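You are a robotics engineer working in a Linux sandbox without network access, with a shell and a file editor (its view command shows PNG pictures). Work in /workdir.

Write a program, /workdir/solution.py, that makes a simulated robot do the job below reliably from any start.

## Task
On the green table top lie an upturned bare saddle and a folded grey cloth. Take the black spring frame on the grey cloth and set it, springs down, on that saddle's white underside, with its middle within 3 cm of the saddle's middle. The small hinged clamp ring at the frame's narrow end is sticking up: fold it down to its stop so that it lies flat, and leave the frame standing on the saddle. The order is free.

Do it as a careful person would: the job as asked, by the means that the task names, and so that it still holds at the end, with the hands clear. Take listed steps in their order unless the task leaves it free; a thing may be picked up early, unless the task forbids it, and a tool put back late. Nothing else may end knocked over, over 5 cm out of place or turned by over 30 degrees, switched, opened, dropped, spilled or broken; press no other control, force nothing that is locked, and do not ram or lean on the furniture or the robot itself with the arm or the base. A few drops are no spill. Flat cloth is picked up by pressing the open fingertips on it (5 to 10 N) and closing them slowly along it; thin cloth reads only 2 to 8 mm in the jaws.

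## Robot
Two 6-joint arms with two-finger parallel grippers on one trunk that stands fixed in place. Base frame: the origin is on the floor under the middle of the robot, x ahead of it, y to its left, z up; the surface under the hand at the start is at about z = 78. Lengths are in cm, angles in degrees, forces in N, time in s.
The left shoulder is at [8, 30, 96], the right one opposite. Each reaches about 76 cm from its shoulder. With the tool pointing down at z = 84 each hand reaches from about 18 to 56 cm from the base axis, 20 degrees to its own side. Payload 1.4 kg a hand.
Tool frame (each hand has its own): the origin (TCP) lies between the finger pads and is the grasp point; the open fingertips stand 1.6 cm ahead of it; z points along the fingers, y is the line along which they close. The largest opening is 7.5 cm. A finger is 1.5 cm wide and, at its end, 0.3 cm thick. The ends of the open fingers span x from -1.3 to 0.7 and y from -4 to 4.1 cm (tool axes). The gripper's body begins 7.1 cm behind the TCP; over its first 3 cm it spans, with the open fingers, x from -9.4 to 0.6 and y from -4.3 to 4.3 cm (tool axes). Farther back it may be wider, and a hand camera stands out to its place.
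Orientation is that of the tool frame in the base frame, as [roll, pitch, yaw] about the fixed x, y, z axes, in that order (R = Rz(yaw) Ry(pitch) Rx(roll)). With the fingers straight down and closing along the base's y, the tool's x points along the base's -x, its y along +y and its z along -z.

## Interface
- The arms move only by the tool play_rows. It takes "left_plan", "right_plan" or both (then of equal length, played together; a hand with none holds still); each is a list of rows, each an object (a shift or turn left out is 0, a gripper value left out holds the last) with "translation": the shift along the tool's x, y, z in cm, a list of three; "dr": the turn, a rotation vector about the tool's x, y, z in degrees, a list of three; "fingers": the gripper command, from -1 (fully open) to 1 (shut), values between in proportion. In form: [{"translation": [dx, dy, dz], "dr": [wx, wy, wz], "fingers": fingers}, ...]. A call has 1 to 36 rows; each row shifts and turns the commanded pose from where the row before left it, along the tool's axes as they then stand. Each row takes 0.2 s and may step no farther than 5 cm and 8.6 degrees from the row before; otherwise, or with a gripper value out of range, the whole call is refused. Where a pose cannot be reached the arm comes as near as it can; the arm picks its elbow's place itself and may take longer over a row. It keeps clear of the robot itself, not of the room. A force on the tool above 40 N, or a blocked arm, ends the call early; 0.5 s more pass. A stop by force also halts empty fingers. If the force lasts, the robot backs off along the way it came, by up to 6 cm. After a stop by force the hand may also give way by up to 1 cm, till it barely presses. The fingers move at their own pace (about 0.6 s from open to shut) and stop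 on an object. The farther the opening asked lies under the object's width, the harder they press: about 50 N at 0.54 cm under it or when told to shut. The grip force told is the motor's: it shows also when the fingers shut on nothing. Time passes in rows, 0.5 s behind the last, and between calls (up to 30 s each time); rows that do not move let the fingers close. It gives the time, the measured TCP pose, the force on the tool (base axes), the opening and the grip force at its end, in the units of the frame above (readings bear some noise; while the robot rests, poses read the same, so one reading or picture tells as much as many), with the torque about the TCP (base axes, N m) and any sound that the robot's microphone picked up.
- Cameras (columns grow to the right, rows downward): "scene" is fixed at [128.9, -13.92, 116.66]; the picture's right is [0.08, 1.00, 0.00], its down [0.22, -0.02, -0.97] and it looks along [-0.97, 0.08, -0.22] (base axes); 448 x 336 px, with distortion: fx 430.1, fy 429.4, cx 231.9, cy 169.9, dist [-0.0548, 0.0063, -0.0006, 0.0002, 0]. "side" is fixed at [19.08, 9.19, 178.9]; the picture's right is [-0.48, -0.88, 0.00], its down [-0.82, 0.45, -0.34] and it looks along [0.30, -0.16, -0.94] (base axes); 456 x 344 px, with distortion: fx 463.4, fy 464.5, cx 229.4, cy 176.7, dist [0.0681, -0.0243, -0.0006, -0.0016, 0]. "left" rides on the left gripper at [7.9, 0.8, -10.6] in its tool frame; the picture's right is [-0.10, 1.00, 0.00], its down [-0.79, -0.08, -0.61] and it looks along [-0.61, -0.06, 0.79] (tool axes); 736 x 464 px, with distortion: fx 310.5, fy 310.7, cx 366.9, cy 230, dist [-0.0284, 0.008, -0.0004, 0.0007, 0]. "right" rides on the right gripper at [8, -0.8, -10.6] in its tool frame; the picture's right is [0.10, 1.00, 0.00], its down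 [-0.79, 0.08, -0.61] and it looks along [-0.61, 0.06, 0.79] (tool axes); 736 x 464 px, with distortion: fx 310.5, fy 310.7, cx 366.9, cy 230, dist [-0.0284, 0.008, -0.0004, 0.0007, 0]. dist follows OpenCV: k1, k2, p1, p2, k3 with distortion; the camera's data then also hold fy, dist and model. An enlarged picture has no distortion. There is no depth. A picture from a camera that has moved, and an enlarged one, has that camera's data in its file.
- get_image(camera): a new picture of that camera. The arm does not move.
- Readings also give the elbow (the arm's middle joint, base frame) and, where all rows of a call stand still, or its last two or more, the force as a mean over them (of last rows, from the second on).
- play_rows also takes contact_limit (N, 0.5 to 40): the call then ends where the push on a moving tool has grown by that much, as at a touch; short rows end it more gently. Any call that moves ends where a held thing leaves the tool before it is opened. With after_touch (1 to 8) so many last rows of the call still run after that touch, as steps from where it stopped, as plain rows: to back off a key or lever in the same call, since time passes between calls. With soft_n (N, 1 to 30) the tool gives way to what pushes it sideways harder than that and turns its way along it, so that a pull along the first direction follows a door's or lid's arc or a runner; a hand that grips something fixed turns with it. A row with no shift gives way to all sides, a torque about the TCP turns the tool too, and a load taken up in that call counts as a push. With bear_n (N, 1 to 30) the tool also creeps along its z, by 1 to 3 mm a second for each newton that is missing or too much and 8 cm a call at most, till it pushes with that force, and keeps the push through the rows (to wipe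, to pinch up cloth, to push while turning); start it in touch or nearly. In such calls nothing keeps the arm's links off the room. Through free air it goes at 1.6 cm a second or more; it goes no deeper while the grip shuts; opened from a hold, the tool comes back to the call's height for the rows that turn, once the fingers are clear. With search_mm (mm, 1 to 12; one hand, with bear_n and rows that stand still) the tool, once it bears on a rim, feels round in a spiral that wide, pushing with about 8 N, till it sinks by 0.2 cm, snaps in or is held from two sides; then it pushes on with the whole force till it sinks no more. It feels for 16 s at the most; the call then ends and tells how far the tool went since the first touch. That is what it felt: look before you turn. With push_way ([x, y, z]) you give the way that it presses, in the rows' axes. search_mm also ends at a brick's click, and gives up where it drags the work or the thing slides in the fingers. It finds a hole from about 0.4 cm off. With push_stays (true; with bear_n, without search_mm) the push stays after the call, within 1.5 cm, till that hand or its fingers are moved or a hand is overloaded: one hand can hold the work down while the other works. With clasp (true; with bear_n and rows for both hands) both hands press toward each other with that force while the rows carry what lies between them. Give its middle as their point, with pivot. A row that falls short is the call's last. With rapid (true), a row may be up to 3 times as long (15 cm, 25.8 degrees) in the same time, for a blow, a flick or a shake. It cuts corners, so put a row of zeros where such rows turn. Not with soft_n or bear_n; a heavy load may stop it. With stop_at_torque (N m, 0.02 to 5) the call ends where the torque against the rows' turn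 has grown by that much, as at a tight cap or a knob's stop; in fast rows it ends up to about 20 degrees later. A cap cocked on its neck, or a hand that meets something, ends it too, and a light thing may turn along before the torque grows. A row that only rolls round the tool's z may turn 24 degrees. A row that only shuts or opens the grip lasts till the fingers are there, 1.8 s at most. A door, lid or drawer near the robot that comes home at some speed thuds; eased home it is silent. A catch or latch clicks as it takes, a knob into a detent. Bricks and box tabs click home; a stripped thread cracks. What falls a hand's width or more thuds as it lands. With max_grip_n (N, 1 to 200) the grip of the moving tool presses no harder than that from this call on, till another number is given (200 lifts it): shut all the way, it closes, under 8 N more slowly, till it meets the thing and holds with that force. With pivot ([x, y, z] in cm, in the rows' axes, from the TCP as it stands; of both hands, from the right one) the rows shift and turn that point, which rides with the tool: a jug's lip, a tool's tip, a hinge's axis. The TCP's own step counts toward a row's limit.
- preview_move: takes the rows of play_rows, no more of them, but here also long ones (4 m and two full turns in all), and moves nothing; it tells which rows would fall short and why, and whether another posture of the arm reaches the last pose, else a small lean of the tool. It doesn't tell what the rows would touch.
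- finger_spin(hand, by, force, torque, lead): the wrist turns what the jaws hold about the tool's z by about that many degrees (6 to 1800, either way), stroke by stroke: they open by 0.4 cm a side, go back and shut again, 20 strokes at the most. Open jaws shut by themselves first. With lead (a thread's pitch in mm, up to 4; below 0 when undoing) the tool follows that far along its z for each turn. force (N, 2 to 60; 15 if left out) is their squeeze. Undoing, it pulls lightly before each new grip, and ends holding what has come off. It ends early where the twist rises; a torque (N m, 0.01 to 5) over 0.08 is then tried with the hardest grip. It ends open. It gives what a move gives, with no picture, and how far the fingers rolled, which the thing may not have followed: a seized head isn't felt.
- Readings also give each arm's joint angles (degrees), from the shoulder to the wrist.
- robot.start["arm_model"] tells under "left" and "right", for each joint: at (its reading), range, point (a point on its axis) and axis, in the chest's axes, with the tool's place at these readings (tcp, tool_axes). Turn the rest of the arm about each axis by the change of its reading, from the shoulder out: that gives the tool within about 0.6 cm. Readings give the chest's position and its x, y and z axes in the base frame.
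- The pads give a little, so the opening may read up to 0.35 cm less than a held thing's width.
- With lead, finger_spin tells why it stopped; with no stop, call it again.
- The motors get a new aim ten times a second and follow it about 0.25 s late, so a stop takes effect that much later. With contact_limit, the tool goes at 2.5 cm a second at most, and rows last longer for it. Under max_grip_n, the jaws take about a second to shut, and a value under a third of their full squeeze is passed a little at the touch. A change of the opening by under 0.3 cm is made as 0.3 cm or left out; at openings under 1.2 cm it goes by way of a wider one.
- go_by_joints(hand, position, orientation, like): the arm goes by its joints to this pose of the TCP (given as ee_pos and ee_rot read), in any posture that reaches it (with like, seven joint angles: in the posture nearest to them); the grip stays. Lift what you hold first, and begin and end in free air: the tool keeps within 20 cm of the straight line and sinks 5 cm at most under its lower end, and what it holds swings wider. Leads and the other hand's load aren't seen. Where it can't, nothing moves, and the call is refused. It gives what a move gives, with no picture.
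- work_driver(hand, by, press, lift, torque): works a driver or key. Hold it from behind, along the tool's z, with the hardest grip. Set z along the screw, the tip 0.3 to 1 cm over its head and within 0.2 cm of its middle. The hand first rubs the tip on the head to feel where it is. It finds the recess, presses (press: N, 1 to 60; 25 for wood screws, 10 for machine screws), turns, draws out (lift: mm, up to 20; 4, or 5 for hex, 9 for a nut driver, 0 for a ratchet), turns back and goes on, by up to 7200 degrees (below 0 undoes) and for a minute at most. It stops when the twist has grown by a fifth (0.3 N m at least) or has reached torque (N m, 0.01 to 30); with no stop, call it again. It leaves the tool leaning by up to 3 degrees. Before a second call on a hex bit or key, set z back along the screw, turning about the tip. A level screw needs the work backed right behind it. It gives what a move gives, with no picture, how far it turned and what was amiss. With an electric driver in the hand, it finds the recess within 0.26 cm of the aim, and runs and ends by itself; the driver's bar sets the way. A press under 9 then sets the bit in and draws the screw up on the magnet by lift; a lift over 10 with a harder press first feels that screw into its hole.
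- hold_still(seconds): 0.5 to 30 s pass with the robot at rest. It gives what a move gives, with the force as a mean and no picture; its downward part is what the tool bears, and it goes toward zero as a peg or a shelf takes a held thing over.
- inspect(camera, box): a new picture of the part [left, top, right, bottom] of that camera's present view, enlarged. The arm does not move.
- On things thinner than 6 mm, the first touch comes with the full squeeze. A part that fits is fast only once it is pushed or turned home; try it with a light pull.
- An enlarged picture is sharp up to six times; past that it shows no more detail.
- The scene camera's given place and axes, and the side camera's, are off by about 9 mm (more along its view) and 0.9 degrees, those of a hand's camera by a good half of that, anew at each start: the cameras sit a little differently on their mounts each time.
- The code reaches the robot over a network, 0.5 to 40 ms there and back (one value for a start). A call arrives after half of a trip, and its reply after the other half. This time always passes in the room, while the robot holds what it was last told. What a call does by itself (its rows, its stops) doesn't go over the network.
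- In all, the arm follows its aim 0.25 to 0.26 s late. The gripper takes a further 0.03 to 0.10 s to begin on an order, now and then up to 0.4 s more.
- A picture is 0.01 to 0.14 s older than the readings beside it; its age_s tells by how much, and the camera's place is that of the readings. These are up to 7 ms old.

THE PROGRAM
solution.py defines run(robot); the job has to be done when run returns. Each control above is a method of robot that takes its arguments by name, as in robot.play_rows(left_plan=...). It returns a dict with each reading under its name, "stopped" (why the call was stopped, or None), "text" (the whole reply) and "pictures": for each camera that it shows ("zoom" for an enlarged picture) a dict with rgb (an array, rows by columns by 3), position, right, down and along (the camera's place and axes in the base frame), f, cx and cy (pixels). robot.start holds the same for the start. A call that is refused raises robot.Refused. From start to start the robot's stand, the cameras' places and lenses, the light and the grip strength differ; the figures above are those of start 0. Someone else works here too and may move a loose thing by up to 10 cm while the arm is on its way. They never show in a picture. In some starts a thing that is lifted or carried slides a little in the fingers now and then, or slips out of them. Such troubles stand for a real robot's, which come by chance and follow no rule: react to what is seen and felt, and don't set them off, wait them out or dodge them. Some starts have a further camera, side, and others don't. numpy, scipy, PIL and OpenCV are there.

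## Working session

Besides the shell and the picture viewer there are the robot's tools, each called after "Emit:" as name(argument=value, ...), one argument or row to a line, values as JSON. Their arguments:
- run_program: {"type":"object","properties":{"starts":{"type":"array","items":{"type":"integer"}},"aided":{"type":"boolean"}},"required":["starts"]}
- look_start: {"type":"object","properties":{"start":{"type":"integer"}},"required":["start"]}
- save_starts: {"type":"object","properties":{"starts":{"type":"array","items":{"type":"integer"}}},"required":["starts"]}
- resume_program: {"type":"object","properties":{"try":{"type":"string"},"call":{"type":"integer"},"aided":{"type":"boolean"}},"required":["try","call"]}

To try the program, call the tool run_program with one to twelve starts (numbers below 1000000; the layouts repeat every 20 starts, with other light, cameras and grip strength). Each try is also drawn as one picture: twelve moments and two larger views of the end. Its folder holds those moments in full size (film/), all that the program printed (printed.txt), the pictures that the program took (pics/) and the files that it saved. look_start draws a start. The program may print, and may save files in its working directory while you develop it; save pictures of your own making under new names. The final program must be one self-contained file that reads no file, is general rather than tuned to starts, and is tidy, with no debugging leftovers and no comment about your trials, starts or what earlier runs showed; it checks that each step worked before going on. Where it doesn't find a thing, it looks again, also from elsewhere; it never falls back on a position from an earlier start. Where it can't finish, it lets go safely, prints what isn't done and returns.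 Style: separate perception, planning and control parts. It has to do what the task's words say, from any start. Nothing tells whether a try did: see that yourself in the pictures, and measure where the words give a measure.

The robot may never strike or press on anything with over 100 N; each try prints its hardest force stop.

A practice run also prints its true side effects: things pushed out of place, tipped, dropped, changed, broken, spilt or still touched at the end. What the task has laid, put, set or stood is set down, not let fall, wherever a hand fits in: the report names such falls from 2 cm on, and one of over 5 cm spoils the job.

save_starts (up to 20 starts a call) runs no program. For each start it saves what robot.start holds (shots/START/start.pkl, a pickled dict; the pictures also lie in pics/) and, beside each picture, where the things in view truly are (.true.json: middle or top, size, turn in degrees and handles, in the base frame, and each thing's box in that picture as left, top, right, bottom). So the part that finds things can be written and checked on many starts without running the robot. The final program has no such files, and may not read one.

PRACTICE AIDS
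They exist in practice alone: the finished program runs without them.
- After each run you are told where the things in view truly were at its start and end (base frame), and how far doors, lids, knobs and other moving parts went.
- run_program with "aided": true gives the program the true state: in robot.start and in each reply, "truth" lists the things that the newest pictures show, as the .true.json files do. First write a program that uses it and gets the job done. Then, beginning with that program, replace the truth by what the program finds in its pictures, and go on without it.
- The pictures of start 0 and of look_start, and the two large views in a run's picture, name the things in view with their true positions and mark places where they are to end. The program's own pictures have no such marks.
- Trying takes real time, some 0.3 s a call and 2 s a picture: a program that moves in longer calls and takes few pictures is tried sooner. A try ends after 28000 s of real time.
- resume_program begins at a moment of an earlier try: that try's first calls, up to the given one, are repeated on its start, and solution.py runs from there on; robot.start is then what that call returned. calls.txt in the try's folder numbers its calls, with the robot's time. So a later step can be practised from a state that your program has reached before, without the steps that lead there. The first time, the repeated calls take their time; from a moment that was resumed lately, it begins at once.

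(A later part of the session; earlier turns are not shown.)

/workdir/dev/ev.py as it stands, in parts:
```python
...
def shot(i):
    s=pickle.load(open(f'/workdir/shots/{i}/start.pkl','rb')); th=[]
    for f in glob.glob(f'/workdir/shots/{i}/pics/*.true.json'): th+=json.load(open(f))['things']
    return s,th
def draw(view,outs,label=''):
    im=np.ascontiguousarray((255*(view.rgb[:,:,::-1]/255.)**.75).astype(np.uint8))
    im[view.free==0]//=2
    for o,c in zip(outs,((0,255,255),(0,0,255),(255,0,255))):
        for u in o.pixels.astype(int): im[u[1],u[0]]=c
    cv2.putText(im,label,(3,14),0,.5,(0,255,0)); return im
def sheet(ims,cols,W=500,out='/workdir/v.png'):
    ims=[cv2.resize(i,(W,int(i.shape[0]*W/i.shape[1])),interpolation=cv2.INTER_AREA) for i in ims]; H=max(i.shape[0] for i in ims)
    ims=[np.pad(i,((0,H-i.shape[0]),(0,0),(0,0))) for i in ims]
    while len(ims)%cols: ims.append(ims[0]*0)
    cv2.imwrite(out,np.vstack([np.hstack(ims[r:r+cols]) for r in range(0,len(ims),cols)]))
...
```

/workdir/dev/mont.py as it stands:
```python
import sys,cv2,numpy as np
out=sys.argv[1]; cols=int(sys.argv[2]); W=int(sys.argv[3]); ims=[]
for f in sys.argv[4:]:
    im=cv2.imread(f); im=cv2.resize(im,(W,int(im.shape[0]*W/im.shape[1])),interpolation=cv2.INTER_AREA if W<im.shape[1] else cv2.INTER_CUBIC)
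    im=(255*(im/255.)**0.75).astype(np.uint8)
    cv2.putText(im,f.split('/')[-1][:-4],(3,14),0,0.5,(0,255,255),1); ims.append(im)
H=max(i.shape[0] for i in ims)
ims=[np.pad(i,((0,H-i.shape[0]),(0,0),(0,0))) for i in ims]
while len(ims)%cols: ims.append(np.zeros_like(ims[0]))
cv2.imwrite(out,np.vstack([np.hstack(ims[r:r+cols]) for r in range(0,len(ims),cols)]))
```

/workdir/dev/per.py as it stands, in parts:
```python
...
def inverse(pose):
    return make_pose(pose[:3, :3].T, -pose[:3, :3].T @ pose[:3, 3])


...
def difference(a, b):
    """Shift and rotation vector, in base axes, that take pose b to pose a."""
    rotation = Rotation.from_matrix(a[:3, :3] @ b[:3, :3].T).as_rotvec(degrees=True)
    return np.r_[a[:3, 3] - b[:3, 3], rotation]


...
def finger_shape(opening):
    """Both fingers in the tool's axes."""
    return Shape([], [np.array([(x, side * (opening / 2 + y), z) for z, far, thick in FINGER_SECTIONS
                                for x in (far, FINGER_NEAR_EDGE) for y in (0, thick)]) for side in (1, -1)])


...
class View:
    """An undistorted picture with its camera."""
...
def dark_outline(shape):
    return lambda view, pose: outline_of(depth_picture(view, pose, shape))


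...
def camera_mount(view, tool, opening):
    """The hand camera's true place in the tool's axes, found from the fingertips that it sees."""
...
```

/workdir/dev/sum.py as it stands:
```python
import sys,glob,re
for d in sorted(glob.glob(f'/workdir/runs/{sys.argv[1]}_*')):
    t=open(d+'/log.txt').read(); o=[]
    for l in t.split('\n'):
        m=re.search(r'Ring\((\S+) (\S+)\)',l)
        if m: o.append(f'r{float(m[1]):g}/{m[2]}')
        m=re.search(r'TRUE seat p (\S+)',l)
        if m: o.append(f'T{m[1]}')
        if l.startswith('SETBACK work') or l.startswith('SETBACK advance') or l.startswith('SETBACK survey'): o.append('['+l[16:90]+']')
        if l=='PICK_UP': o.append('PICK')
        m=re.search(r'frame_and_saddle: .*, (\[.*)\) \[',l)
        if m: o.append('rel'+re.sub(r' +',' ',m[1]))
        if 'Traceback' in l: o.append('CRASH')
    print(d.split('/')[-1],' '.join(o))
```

Emit:
run_program(
  starts=[2,8,13,10,11,12],
  aided=true,
)

```text
start 2: the program ran to its end; ended at 174 s after 130 calls; force stops 0; side effects: none; picture: runs/010_start2/film.png
truly, at the start (base frame, cm): spring frame middle [56.9, 13.0, 84.3], turned -90.0 degrees; bicycle saddle middle [55.9, -17.6, 82.4], turned -111.0 degrees; seat post clamp middle [58.6, 13.0, 89.3], turned to 80.0 degrees (shut 0.0, open 100.0); flange nut middle [51.0, -31.6, 78.3], turned -50.0 degrees; flange nut middle [55.1, -36.6, 78.3], turned -21.0 degrees; flange nut middle [57.0, -33.7, 78.3], turned -67.0 degrees; flange nut middle [57.2, -35.0, 78.3], turned -44.0 degrees; flange nut middle [58.9, -32.0, 78.3], turned -90.0 degrees; folded cleaning cloth middle [57.0, 13.0, 79.0], turned -90.0 degrees; torn bag of nuts middle [72.2, -38.7, 79.4]
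truly, at the end (base frame, cm): spring frame middle [56.3, -18.4, 90.1], turned -136.0 degrees; bicycle saddle middle [55.9, -17.6, 82.4], turned -111.0 degrees; seat post clamp middle [58.6, -20.7, 93.2], turned to -0.0 degrees (shut 0.0, open 100.0); flange nut middle [51.0, -31.6, 78.3], turned -50.0 degrees; flange nut middle [55.1, -36.6, 78.3], turned -21.0 degrees; flange nut middle [57.0, -33.7, 78.3], turned -67.0 degrees; flange nut middle [57.2, -35.0, 78.3], turned -44.0 degrees; flange nut middle [58.9, -32.0, 78.3], turned -90.0 degrees; folded cleaning cloth middle [57.0, 13.0, 79.0], turned -90.0 degrees; torn bag of nuts middle [72.2, -38.7, 79.4]; bottle cap middle [59.3, -71.6, 81.0], turned -53.0 degrees
truly, parts that move: seat post clamp turns from 0 (shut) to 100 (open) degrees: 80 at the start, -0 to 80 on the way, -0 at the end; seat post clamp turns from 0 (shut) to 100 (open) degrees: 26.3 at the start, -0 to 26.3 on the way, -0 at the end; seat post clamp turns from 0 (shut) to 100 (open) degrees: -0 at the start, -0 to -0 on the way, -0 at the end; seat post clamp turns from 0 (shut) to 100 (open) degrees: -0 at the start, -0 to -0 on the way, -0 at the end; seat post clamp turns from 0 (shut) to 100 (open) degrees: -0 at the start, -0 to -0 on the way, -0 at the end
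Looking again: stopped in row 8 (left hand): the held thing left the tool; the commanded pose is now the measured one
Looking again: stopped in row 1 (left hand): the arm was blocked; the commanded pose is now the measured one

start 8: the program ran to its end; ended at 101 s after 74 calls; force stops 0; side effects: none; picture: runs/010_start8/film.png
truly, at the start (base frame, cm): spring frame middle [56.9, 13.0, 84.3], turned -90.0 degrees; bicycle saddle middle [55.9, -17.6, 82.4], turned -111.0 degrees; seat post clamp middle [58.6, 13.0, 89.3], turned to 80.0 degrees (shut 0.0, open 100.0); flange nut middle [51.0, -31.6, 78.3], turned -50.0 degrees; flange nut middle [55.1, -36.6, 78.3], turned -21.0 degrees; flange nut middle [57.0, -33.7, 78.3], turned -67.0 degrees; flange nut middle [57.2, -35.0, 78.3], turned -44.0 degrees; flange nut middle [58.9, -32.0, 78.3], turned -90.0 degrees; folded cleaning cloth middle [57.0, 13.0, 79.0], turned -90.0 degrees; torn bag of nuts middle [72.2, -38.7, 79.4]
truly, at the end (base frame, cm): spring frame middle [54.3, -17.2, 90.1], turned -134.0 degrees; bicycle saddle middle [55.9, -17.6, 82.4], turned -111.0 degrees; seat post clamp middle [56.7, -19.5, 93.2], turned to -0.0 degrees (shut 0.0, open 100.0); flange nut middle [51.0, -31.6, 78.3], turned -50.0 degrees; flange nut middle [55.1, -36.6, 78.3], turned -21.0 degrees; flange nut middle [57.0, -33.7, 78.3], turned -67.0 degrees; flange nut middle [57.2, -35.0, 78.3], turned -44.0 degrees; flange nut middle [58.9, -32.0, 78.3], turned -90.0 degrees; folded cleaning cloth middle [57.0, 13.0, 79.0], turned -90.0 degrees; torn bag of nuts middle [72.2, -38.7, 79.4]
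truly, parts that move: seat post clamp turns from 0 (shut) to 100 (open) degrees: 80 at the start, -0 to 80 on the way, -0 at the end; seat post clamp turns from 0 (shut) to 100 (open) degrees: 31 at the start, 8.6 to 31 on the way, 8.6 at the end; seat post clamp turns from 0 (shut) to 100 (open) degrees: -0 at the start, -0 to -0 on the way, -0 at the end; seat post clamp turns from 0 (shut) to 100 (open) degrees: -0 at the start, -0 to -0 on the way, -0 at the end; seat post clamp turns from 0 (shut) to 100 (open) degrees: 6.7 at the start, -0 to 6.7 on the way, -0 at the end; seat post clamp turns from 0 (shut) to 100 (open) degrees: -0 at the start, -0 to -0 on the way, -0 at the end

start 13: the program ran to its end; ended at 80 s after 60 calls; force stops 0; side effects: none; picture: runs/010_start13/film.png
truly, at the start (base frame, cm): spring frame middle [56.9, 18.0, 84.3], turned -90.0 degrees; bicycle saddle middle [55.9, -12.6, 82.4], turned -111.0 degrees; seat post clamp middle [58.6, 18.0, 89.3], turned to 80.0 degrees (shut 0.0, open 100.0); flange nut middle [51.0, -26.6, 78.3], turned -50.0 degrees; flange nut middle [55.1, -31.6, 78.3], turned -21.0 degrees; flange nut middle [57.0, -28.7, 78.3], turned -67.0 degrees; flange nut middle [57.2, -30.0, 78.3], turned -44.0 degrees; flange nut middle [58.9, -27.0, 78.3], turned -90.0 degrees; folded cleaning cloth middle [57.0, 18.0, 79.0], turned -90.0 degrees; torn bag of nuts middle [72.2, -33.7, 79.4]; water bottle middle [67.9, -60.0, 81.0], turned -53.0 degrees; bottle cap middle [59.3, -66.6, 81.0], turned -53.0 degrees
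truly, at the end (base frame, cm): spring frame middle [55.2, -12.7, 90.1], turned -136.0 degrees; bicycle saddle middle [55.9, -12.6, 82.4], turned -111.0 degrees; seat post clamp middle [57.5, -15.1, 93.2], turned to -0.0 degrees (shut 0.0, open 100.0); flange nut middle [51.0, -26.6, 78.3], turned -50.0 degrees; flange nut middle [55.1, -31.6, 78.3], turned -21.0 degrees; flange nut middle [57.2, -30.0, 78.3], turned -44.0 degrees; flange nut middle [57.0, -28.7, 78.3], turned -67.0 degrees; flange nut middle [58.9, -27.0, 78.3], turned -90.0 degrees; folded cleaning cloth middle [57.0, 18.0, 79.0], turned -90.0 degrees; bottle cap middle [59.3, -66.6, 81.0], turned -53.0 degrees; torn bag of nuts middle [72.2, -33.7, 79.4]; water bottle middle [67.9, -60.0, 81.0], turned -53.0 degrees
truly, parts that move: seat post clamp turns from 0 (shut) to 100 (open) degrees: 80 at the start, -0 to 80 on the way, -0 at the end; seat post clamp turns from 0 (shut) to 100 (open) degrees: 26.9 at the start, 0.9 to 26.9 on the way, 0.9 at the end; seat post clamp turns from 0 (shut) to 100 (open) degrees: -0 at the start, -0 to -0 on the way, -0 at the end; seat post clamp turns from 0 (shut) to 100 (open) degrees: -0 at the start, -0 to -0 on the way, -0 at the end; seat post clamp turns from 0 (shut) to 100 (open) degrees: -0 at the start, -0 to -0 on the way, -0 at the end

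start 10: the program ran to its end; ended at 679 s after 550 calls; force stops 0; side effects: none; picture: runs/010_start10/film.png
truly, at the start (base frame, cm): spring frame middle [56.9, 18.0, 84.3], turned -90.0 degrees; bicycle saddle middle [55.9, -12.6, 82.4], turned -111.0 degrees; seat post clamp middle [58.6, 18.0, 89.3], turned to 80.0 degrees (shut 0.0, open 100.0); flange nut middle [51.0, -26.6, 78.3], turned -50.0 degrees; flange nut middle [55.1, -31.6, 78.3], turned -21.0 degrees; flange nut middle [57.0, -28.7, 78.3], turned -67.0 degrees; flange nut middle [57.2, -30.0, 78.3], turned -44.0 degrees; flange nut middle [58.9, -27.0, 78.3], turned -90.0 degrees; folded cleaning cloth middle [57.0, 18.0, 79.0], turned -90.0 degrees; torn bag of nuts middle [72.2, -33.7, 79.4]; water bottle middle [67.9, -60.0, 81.0], turned -53.0 degrees; bottle cap middle [59.3, -66.6, 81.0], turned -53.0 degrees
truly, at the end (base frame, cm): spring frame middle [56.9, 18.0, 84.3], turned -90.0 degrees; bicycle saddle middle [55.9, -12.6, 82.4], turned -111.0 degrees; seat post clamp middle [59.6, 18.0, 88.8], turned to 46.4 degrees (shut 0.0, open 100.0); flange nut middle [51.0, -26.6, 78.3], turned -50.0 degrees; flange nut middle [55.1, -31.6, 78.3], turned -21.0 degrees; flange nut middle [57.2, -30.0, 78.3], turned -44.0 degrees; flange nut middle [57.0, -28.7, 78.3], turned -67.0 degrees; flange nut middle [58.9, -27.0, 78.3], turned -90.0 degrees; folded cleaning cloth middle [57.0, 18.0, 79.0], turned -90.0 degrees; bottle cap middle [59.3, -66.6, 81.0], turned -53.0 degrees; torn bag of nuts middle [72.2, -33.7, 79.4]; water bottle middle [67.9, -60.0, 81.0], turned -53.0 degrees
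truly, parts that move: seat post clamp turns from 0 (shut) to 100 (open) degrees: 80 at the start, 46.4 to 80 on the way, 46.4 at the end; seat post clamp turns from 0 (shut) to 100 (open) degrees: 46.4 at the start, 46.4 to 46.4 on the way, 46.4 at the end; seat post clamp turns from 0 (shut) to 100 (open) degrees: -0 at the start, -0 to -0 on the way, -0 at the end
Not done: the clamp ring isn't folded flat.
Not done: the spring frame doesn't stand in the middle of the saddle.

start 11: the program ran to its end; ended at 79 s after 59 calls; force stops 0; side effects: none; picture: runs/010_start11/film.png
truly, at the start (base frame, cm): spring frame middle [56.9, 13.0, 84.3], turned -90.0 degrees; bicycle saddle middle [55.9, -17.6, 82.4], turned -111.0 degrees; seat post clamp middle [58.6, 13.0, 89.3], turned to 80.0 degrees (shut 0.0, open 100.0); flange nut middle [51.0, -31.6, 78.3], turned -50.0 degrees; flange nut middle [55.1, -36.6, 78.3], turned -21.0 degrees; flange nut middle [57.0, -33.7, 78.3], turned -67.0 degrees; flange nut middle [57.2, -35.0, 78.3], turned -44.0 degrees; flange nut middle [58.9, -32.0, 78.3], turned -90.0 degrees; folded cleaning cloth middle [57.0, 13.0, 79.0], turned -90.0 degrees; torn bag of nuts middle [72.2, -38.7, 79.4]
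truly, at the end (base frame, cm): spring frame middle [55.5, -17.8, 90.1], turned -136.0 degrees; bicycle saddle middle [55.9, -17.6, 82.4], turned -111.0 degrees; seat post clamp middle [57.8, -20.2, 93.2], turned to -0.0 degrees (shut 0.0, open 100.0); flange nut middle [51.0, -31.6, 78.3], turned -50.0 degrees; flange nut middle [55.1, -36.6, 78.3], turned -21.0 degrees; flange nut middle [57.0, -33.7, 78.3], turned -67.0 degrees; flange nut middle [57.2, -35.0, 78.3], turned -44.0 degrees; flange nut middle [58.9, -32.0, 78.3], turned -90.0 degrees; folded cleaning cloth middle [57.0, 13.0, 79.0], turned -90.0 degrees; torn bag of nuts middle [72.2, -38.7, 79.4]; bottle cap middle [59.3, -71.6, 81.0], turned -53.0 degrees
truly, parts that move: seat post clamp turns from 0 (shut) to 100 (open) degrees: 80 at the start, -0 to 80 on the way, -0 at the end; seat post clamp turns from 0 (shut) to 100 (open) degrees: 34.2 at the start, -0 to 34.2 on the way, -0 at the end; seat post clamp turns from 0 (shut) to 100 (open) degrees: -0 at the start, -0 to -0 on the way, -0 at the end; seat post clamp turns from 0 (shut) to 100 (open) degrees: -0 at the start, -0 to -0 on the way, -0 at the end; seat post clamp turns from 0 (shut) to 100 (open) degrees: -0 at the start, -0 to -0 on the way, -0 at the end

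start 12: the program ran to its end; ended at 130 s after 99 calls; force stops 0; side effects: none; picture: runs/010_start12/film.png
truly, at the start (base frame, cm): spring frame middle [51.9, 13.0, 84.3], turned -90.0 degrees; bicycle saddle middle [50.9, -17.6, 82.4], turned -111.0 degrees; seat post clamp middle [53.6, 13.0, 89.3], turned to 80.0 degrees (shut 0.0, open 100.0); flange nut middle [46.0, -31.6, 78.3], turned -50.0 degrees; flange nut middle [50.1, -36.6, 78.3], turned -21.0 degrees; flange nut middle [52.0, -33.7, 78.3], turned -67.0 degrees; flange nut middle [52.2, -35.0, 78.3], turned -44.0 degrees; flange nut middle [53.9, -32.0, 78.3], turned -90.0 degrees; folded cleaning cloth middle [52.0, 13.0, 79.0], turned -90.0 degrees; torn bag of nuts middle [67.2, -38.7, 79.4]; water bottle middle [62.9, -65.0, 81.0], turned -53.0 degrees; bottle cap middle [54.3, -71.6, 81.0], turned -53.0 degrees
truly, at the end (base frame, cm): spring frame middle [49.9, -16.9, 90.1], turned -136.0 degrees; bicycle saddle middle [50.9, -17.6, 82.4], turned -111.0 degrees; seat post clamp middle [52.1, -19.3, 93.2], turned to -0.0 degrees (shut 0.0, open 100.0); flange nut middle [46.0, -31.6, 78.3], turned -50.0 degrees; flange nut middle [50.1, -36.6, 78.3], turned -21.0 degrees; flange nut middle [52.0, -33.7, 78.3], turned -67.0 degrees; flange nut middle [52.2, -35.0, 78.3], turned -44.0 degrees; flange nut middle [53.9, -32.0, 78.3], turned -90.0 degrees; folded cleaning cloth middle [52.0, 12.9, 79.0], turned -90.0 degrees; torn bag of nuts middle [67.2, -38.7, 79.4]; bottle cap middle [54.3, -71.6, 81.0], turned -53.0 degrees; water bottle middle [62.9, -65.0, 81.0], turned -53.0 degrees
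truly, parts that move: seat post clamp turns from 0 (shut) to 100 (open) degrees: 80 at the start, -0 to 80 on the way, -0 at the end; seat post clamp turns from 0 (shut) to 100 (open) degrees: 28.1 at the start, -0 to 28.1 on the way, -0 at the end; seat post clamp turns from 0 (shut) to 100 (open) degrees: -0 at the start, -0 to -0 on the way, -0 at the end; seat post clamp turns from 0 (shut) to 100 (open) degrees: -0 at the start, -0 to -0 on the way, -0 at the end; seat post clamp turns from 0 (shut) to 100 (open) degrees: -0 at the start, -0 to -0 on the way, -0 at the end
Looking again: stopped in row 7 (left hand): the held thing left the tool; the commanded pose is now the measured one
```

```bash
cd /workdir; python3 dev/sum.py 010
```

```text
010_start10 T80.0 r81/2.0 r81/2.5 T46.4 r48/2.4 r45/1.5 r45/1.3 r45/1.6 r45/1.7 r48/0.4 r45/1.7 r45/2.7 r45/1.4 r45/2.0 r45/1.4 r45/1.6 r48/0.8 r45/2.2 r45/2.0 r45/1.6 r45/1.5 r45/1.6 r45/1.2 r45/1.1 r45/1.7 r45/2.6 r45/1.1 r45/2.4 r45/1.5 r45/2.0 r48/0.7 r45/1.7 r48/2.4 r45/1.6 r45/1.3 r45/2.5 r45/1.1 r48/0.9 r45/1.7 r48/2.6 r45/1.1 r45/1.6 r45/1.4 r45/1.5 r48/0.1 r48/0.6 r48/2.8 r45/1.2 r45/2.0 r45/1.6 r45/1.5 r48/0.3 r45/0.9 r48/2.6 r45/1.6 r45/1.4 r45/1.6 r45/1.4 r48/0.5 r45/1.4 r45/3.0 r45/1.3 r45/2.0 r45/1.5 r45/1.5 r45/0.3 r45/2.1 r48/2.6 r48/1.1 r45/2.3 r45/1.4 r45/1.8 r48/0.2 r45/0.8 r45/2.5 r45/1.3 r45/2.1 r45/1.6 r45/1.7 r90/0.3 r45/1.2 r48/2.1 r45/1.5 r48/2.6 r45/1.4 r45/1.5
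010_start11 T80.0 r81/1.1 r81/1.1 T34.2 r27/2.3 T-0.0 r0/2.7 r0/2.8 PICK rel[-0.51 0.25 4.82] hd -26.3 lean 1.3 rel[-0.27 -0.38 -0.09] hd -27.1 lean 0.8 r-3/2.4
010_start12 T80.0 r81/2.2 r81/2.2 T28.1 r27/1.7 T-0.0 r0/2.7 r0/2.8 PICK [stopped in row 7 (left hand): the held thing left the tool; the commanded ] r-1.5/2.5 r0/2.6 PICK rel[-1.39 0.74 4.7 ] hd -29.9 lean 5.1 rel[-0.44 -0.36 4.31] hd -26.7 lean 5.7 rel[-0.71 -0.27 3.95] hd -27.2 lean 1.1 rel[-0.94 0.27 0.1 ] hd -26.3 lean 0.8 r-3/2.7
010_start13 T80.0 r81/2.0 r81/1.6 T26.9 r24/1.8 T-0.0 r0/2.5 r-1.5/2.2 PICK rel[-1.78 -0.04 4.5 ] hd -27.1 lean 3.6 rel[-0.26 -0.5 4.48] hd -27.2 lean 0.7 rel[-0.52 -0.3 -0.14] hd -26.7 lean 0.3 r-3/2.5
010_start2 T80.0 r81/1.4 r84/2.3 T26.3 r27/2.0 T-0.0 r0/2.3 r0/2.8 PICK [stopped in row 8 (left hand): the held thing left the tool; the commanded ] r0/2.0 r-1.5/1.5 PICK rel[1.41 1.37 2.51] hd -25.6 lean 5.8 [stopped in row 1 (left hand): the arm was blocked; the commanded pose is n] r-1.5/1.9 r-1.5/2.3 PICK rel[-4.15 1.37 2.54] hd -26.1 lean 7.8 rel[-0.89 0.13 4.13] hd -26.8 lean 2.9 rel[ 0.77 -0.59 0.06] hd -27.7 lean 0.4 r-3/2.9
010_start8 T80.0 r81/2.6 r81/1.9 T31.0 r33/1.5 T6.7 r4.5/1.6 T-0.0 r0/2.6 r0/2.4 PICK rel[-1.61 0.2 2.61] hd -27.7 lean 13.8 rel[-0.71 -0.67 4.63] hd -26.8 lean 0.9 rel[-1.52 -0.05 -0.09] hd -27.1 lean 1.3 r-3/1.8
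```

```bash
cd /workdir; grep -v trail runs/010_start10/log.txt | head -62 | cut -c1-150; ls runs/010_start10/pics | grep left.png | head -8; python3 dev/mont.py v.png 2 736 $(ls runs/010_start10/pics/*left.png | head -4)
```

```text
  camera_mount: Fit(0.33 seen 0.27 [  7.68   0.85 -10.46] hd 95.5 lean 37.8) [0.1s]
  camera_mount: Fit(0.75 seen 0.26 [  7.73  -1.03 -10.42] hd 84.3 lean 37.7) [0.1s]
SURVEY
LOCATE
   #1 get_image scene TRUE spring ([56.9, 18.0, 84.3], -90.0, 0) TRUE bicycl ([55.9, -12.6, 82.4], -111.0, 0) TRUE seat p 80.0 TRUE folded ([57.0, 18.
   #2 get_image side
  saddle_anywhere: Fit(0.84 seen 1.00 [ 54.25 -12.96  87.37] hd -16.2 lean 1.9) [1.2s]
  saddle_anywhere: Fit(0.86 seen 1.00 [ 57.09 -14.37  86.13] hd -19.8 lean 0.6) [1.1s]
LOCATE
   #3 get_image scene
   #4 get_image side
  frame_anywhere: Fit(0.88 seen 1.00 [54.66 18.22 81.45] hd 1.0 lean 1.1) [1.0s]
  frame_anywhere: Fit(0.90 seen 1.00 [57.89 16.01 79.09] hd 0.3 lean 0.1) [1.0s]
ADVANCE
  plan_fold: (left, ) [0.0s]
EXAMINE
PARK
   #5 t=6.5 r 6 rows -> [34.99, -37.99, 97.9] w=7.49   
   #6 t=8.8 l 9 rows -> [48.19, 16.05, 95.86] w=7.49   
   #7 get_image left
  camera_mount: Fit(0.31 seen 0.26 [  7.93   1.1  -10.51] hd 95.5 lean 37.8) [0.1s]
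  frame_around: Fit(0.71 seen 0.92 [55.44 18.15 80.43] hd 2.1 lean 1.4) [0.8s]
  ring_angle_in: Ring(81.0 2.0) [0.4s]
FOLD_RING
   #8 t=11.2 l 1 rows -> [48.16, 16.13, 95.77] w=0.0   
APPROACH
   #9 t=12.3 l 3 rows -> [53.25, 18.06, 92.78] w=0.0   
   #10 t=13.0 l 1 rows -> [53.31, 18.11, 92.37] w=0.0   
   #11 get_image left
  refind_frame: Fit(0.62 seen 0.72 [55.5  17.85 80.11] hd 1.9 lean 1.6) [0.7s]
   #12 t=14.4 l 1 rows -> [53.21, 18.13, 91.91] w=0.0   
  ring_angle_in: Ring(81.0 2.5) [0.4s]
   #13 t=15.5 l 1 rows -> [53.2, 18.08, 91.94] w=0.0   
   #14 t=19.0 l 15 rows -> [58.71, 17.91, 90.66] w=0.0   
   #15 t=20.7 l 6 rows -> [56.11, 18.17, 93.43] w=0.0   
APPROACH
   #16 t=21.6 l 2 rows -> [59.7, 18.19, 94.01] w=0.0   
   #17 t=22.3 l 1 rows -> [59.72, 18.27, 93.53] w=0.0   
   #18 get_image left TRUE seat p 46.4
  refind_frame: Fit(0.59 seen 0.39 [55.45 17.61 80.29] hd 1.9 lean 2.4) [0.6s]
   #19 t=23.6 l 1 rows -> [60.03, 18.13, 93.55] w=0.0   
  ring_angle_in: Ring(48.0 2.4) [0.4s]
   #20 t=25.1 l 3 rows -> [55.66, 17.92, 92.67] w=0.0   
   #21 t=27.6 l 10 rows -> [58.25, 17.84, 90.22] w=0.0   
   #22 t=29.1 l 5 rows -> [56.29, 18.0, 93.71] w=0.0   
APPROACH
   #23 t=30.1 l 2 rows -> [59.86, 18.0, 94.02] w=0.0   
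   #24 t=30.8 l 1 rows -> [60.04, 17.98, 93.78] w=0.0   
   #25 get_image left
  refind_frame: Fit(0.67 seen 0.39 [55.45 17.53 80.35] hd 1.4 lean 2.2) [0.6s]
  ring_angle_in: Ring(45.0 1.5) [0.4s]
   #26 t=32.9 l 3 rows -> [55.82, 18.06, 92.83] w=0.0   
   #27 t=35.4 l 10 rows -> [58.02, 17.65, 90.22] w=0.0   
   #28 t=36.9 l 5 rows -> [56.19, 17.93, 93.84] w=0.0   
APPROACH
   #29 t=37.8 l 2 rows -> [59.82, 18.04, 94.13] w=0.0   
   #30 t=38.5 l 1 rows -> [59.85, 18.0, 93.83] w=0.0   
   #31 get_image left
  refind_frame: Fit(0.65 seen 0.39 [55.41 17.6  80.34] hd 1.6 lean 2.2) [0.6s]
  ring_angle_in: Ring(45.0 1.3) [0.4s]
   #32 t=40.6 l 3 rows -> [55.78, 18.05, 92.75] w=0.0   
   #33 t=43.1 l 10 rows -> [58.08, 17.73, 90.33] w=0.0   
000_left.png
008_left.png
012_left.png
021_left.png
029_left.png
037_left.png
044_left.png
051_left.png
```

View /workdir/v.png

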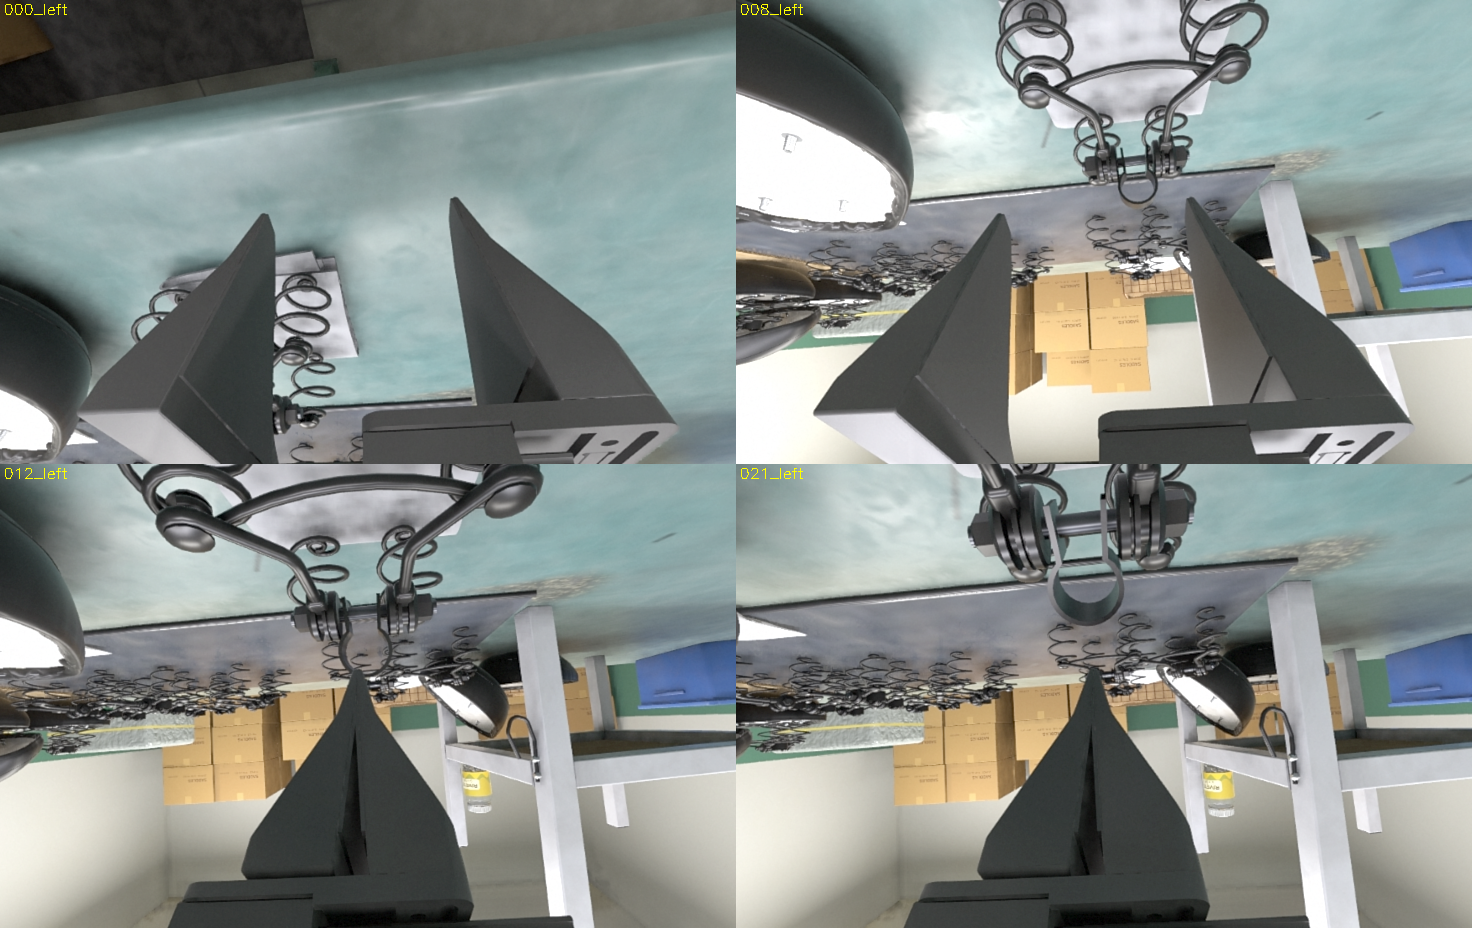

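```bash
cd /workdir; cat > dev/t10.py <<'E'
import sys; sys.path.insert(0,'/workdir/dev')
import per as P; from ev import *
np.set_printoptions(precision=2,suppress=True,linewidth=200)
ims=[]
for i in range(20):
  s,th=shot(i); line=f'{i:2d}'
  for h in P.HANDS:
    v=P.View(s['pictures'][h]); T=tp(s,h); g=P.inverse(T)@v.pose
    m=P.camera_mount(v,T,s[h+'_width']); line+=f' | {m.score:.2f} {P.difference(m.pose,g)}'
    if (i,h) in ((10,'left'),(0,'left'),(3,'right'),(10,'right')):
        v2=P.View(s['pictures'][h]); o0=P.dark_outline(P.finger_shape(7.5))(v2,T); v2.pose=T@m.pose
        ims.append(draw(v2,[P.dark_outline(P.finger_shape(7.5))(v2,T),o0],f'{i} {h} {m.score:.2f}'))
  print(line)
sheet(ims,2,736)
E
python3 dev/t10.py
```

```text
 0 | 0.82 [ 0.09  0.26 -0.46 -0.    0.    0.01] | 0.65 [ 0.07  0.2   0.19  0.    0.   -0.  ]
 1 | 0.88 [ 0.24 -0.72 -0.15 -0.   -0.   -0.  ] | 0.79 [-0.13  0.43  0.09  0.   -0.    0.  ]
 2 | 0.82 [ 0.14  0.27 -0.71  0.01  0.   -0.02] | 0.57 [ 0.3   0.38  0.32  0.   -0.    0.  ]
 3 | 0.87 [ 0.26 -0.2  -0.01 -0.   -0.    0.01] | 0.53 [ 0.21  0.18 -0.22  0.01  0.   -0.02]
 4 | 0.87 [ 1.19  0.5  -0.73  0.   -0.    0.01] | 0.74 [ 0.05 -0.38 -0.28 -0.   -0.    0.  ]
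 5 | 0.86 [ 0.26 -0.01  0.45  0.01 -0.   -0.01] | 0.50 [ 0.18  0.33  0.22  0.    0.   -0.  ]
 6 | 0.81 [-0.45 -0.42  0.03 -0.    0.    0.  ] | 0.58 [ 0.45  0.28 -0.09  0.   -0.   -0.01]
 7 | 0.83 [-0.55 -0.16  0.29  0.01  0.   -0.01] | 0.79 [ 0.71 -0.54 -0.85 -0.   -0.   -0.01]
 8 | 0.89 [ 0.11 -0.27 -0.11  0.    0.   -0.  ] | 0.51 [-0.01 -0.04 -0.17 -0.    0.    0.  ]
 9 | 0.85 [ 0.72  0.28 -0.36  0.   -0.    0.  ] | 0.47 [ 0.16  0.11  0.13  0.    0.   -0.  ]
10 | 0.33 [-0.27  0.04  0.06  0.   -0.   -0.  ] | 0.75 [-0.23 -0.23  0.16 -0.01 -0.    0.01]
11 | 0.89 [ 0.02 -0.24  0.01 -0.01 -0.    0.01] | 0.54 [-0.2  -0.06  0.27  0.01  0.   -0.01]
12 | 0.77 [-0.6   0.77  0.28 -0.01  0.    0.01] | 0.61 [ 0.1   0.4   0.08  0.    0.   -0.  ]
13 | 0.83 [-0.33 -0.21  0.02 -0.    0.    0.01] | 0.79 [ 0.59  0.32  0.07 -0.01 -0.    0.01]
14 | 0.88 [ 0.8  -0.12 -0.67 -0.01 -0.    0.02] | 0.54 [-0.28  0.48 -0.12 -0.    0.    0.  ]
15 | 0.86 [ 0.05  0.28 -0.13  0.   -0.   -0.  ] | 0.87 [ 0.25  0.44  0.92 -0.   -0.    0.01]
16 | 0.91 [ 0.73  0.03 -0.42 -0.01 -0.    0.01] | 0.52 [ 0.15 -0.51 -0.27  0.    0.   -0.  ]
17 | 0.85 [-0.61 -0.65  0.4  -0.02  0.    0.03] | 0.52 [ 0.04 -0.25  0.04  0.    0.   -0.  ]
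18 | 0.91 [-0.24  0.07  0.65  0.   -0.   -0.01] | 0.50 [-0.    0.05 -0.1  -0.    0.    0.  ]
19 | 0.93 [-0.27  0.09  0.67 -0.   -0.    0.  ] | 0.53 [ 0.05  0.06  0.17  0.   -0.    0.  ]
```

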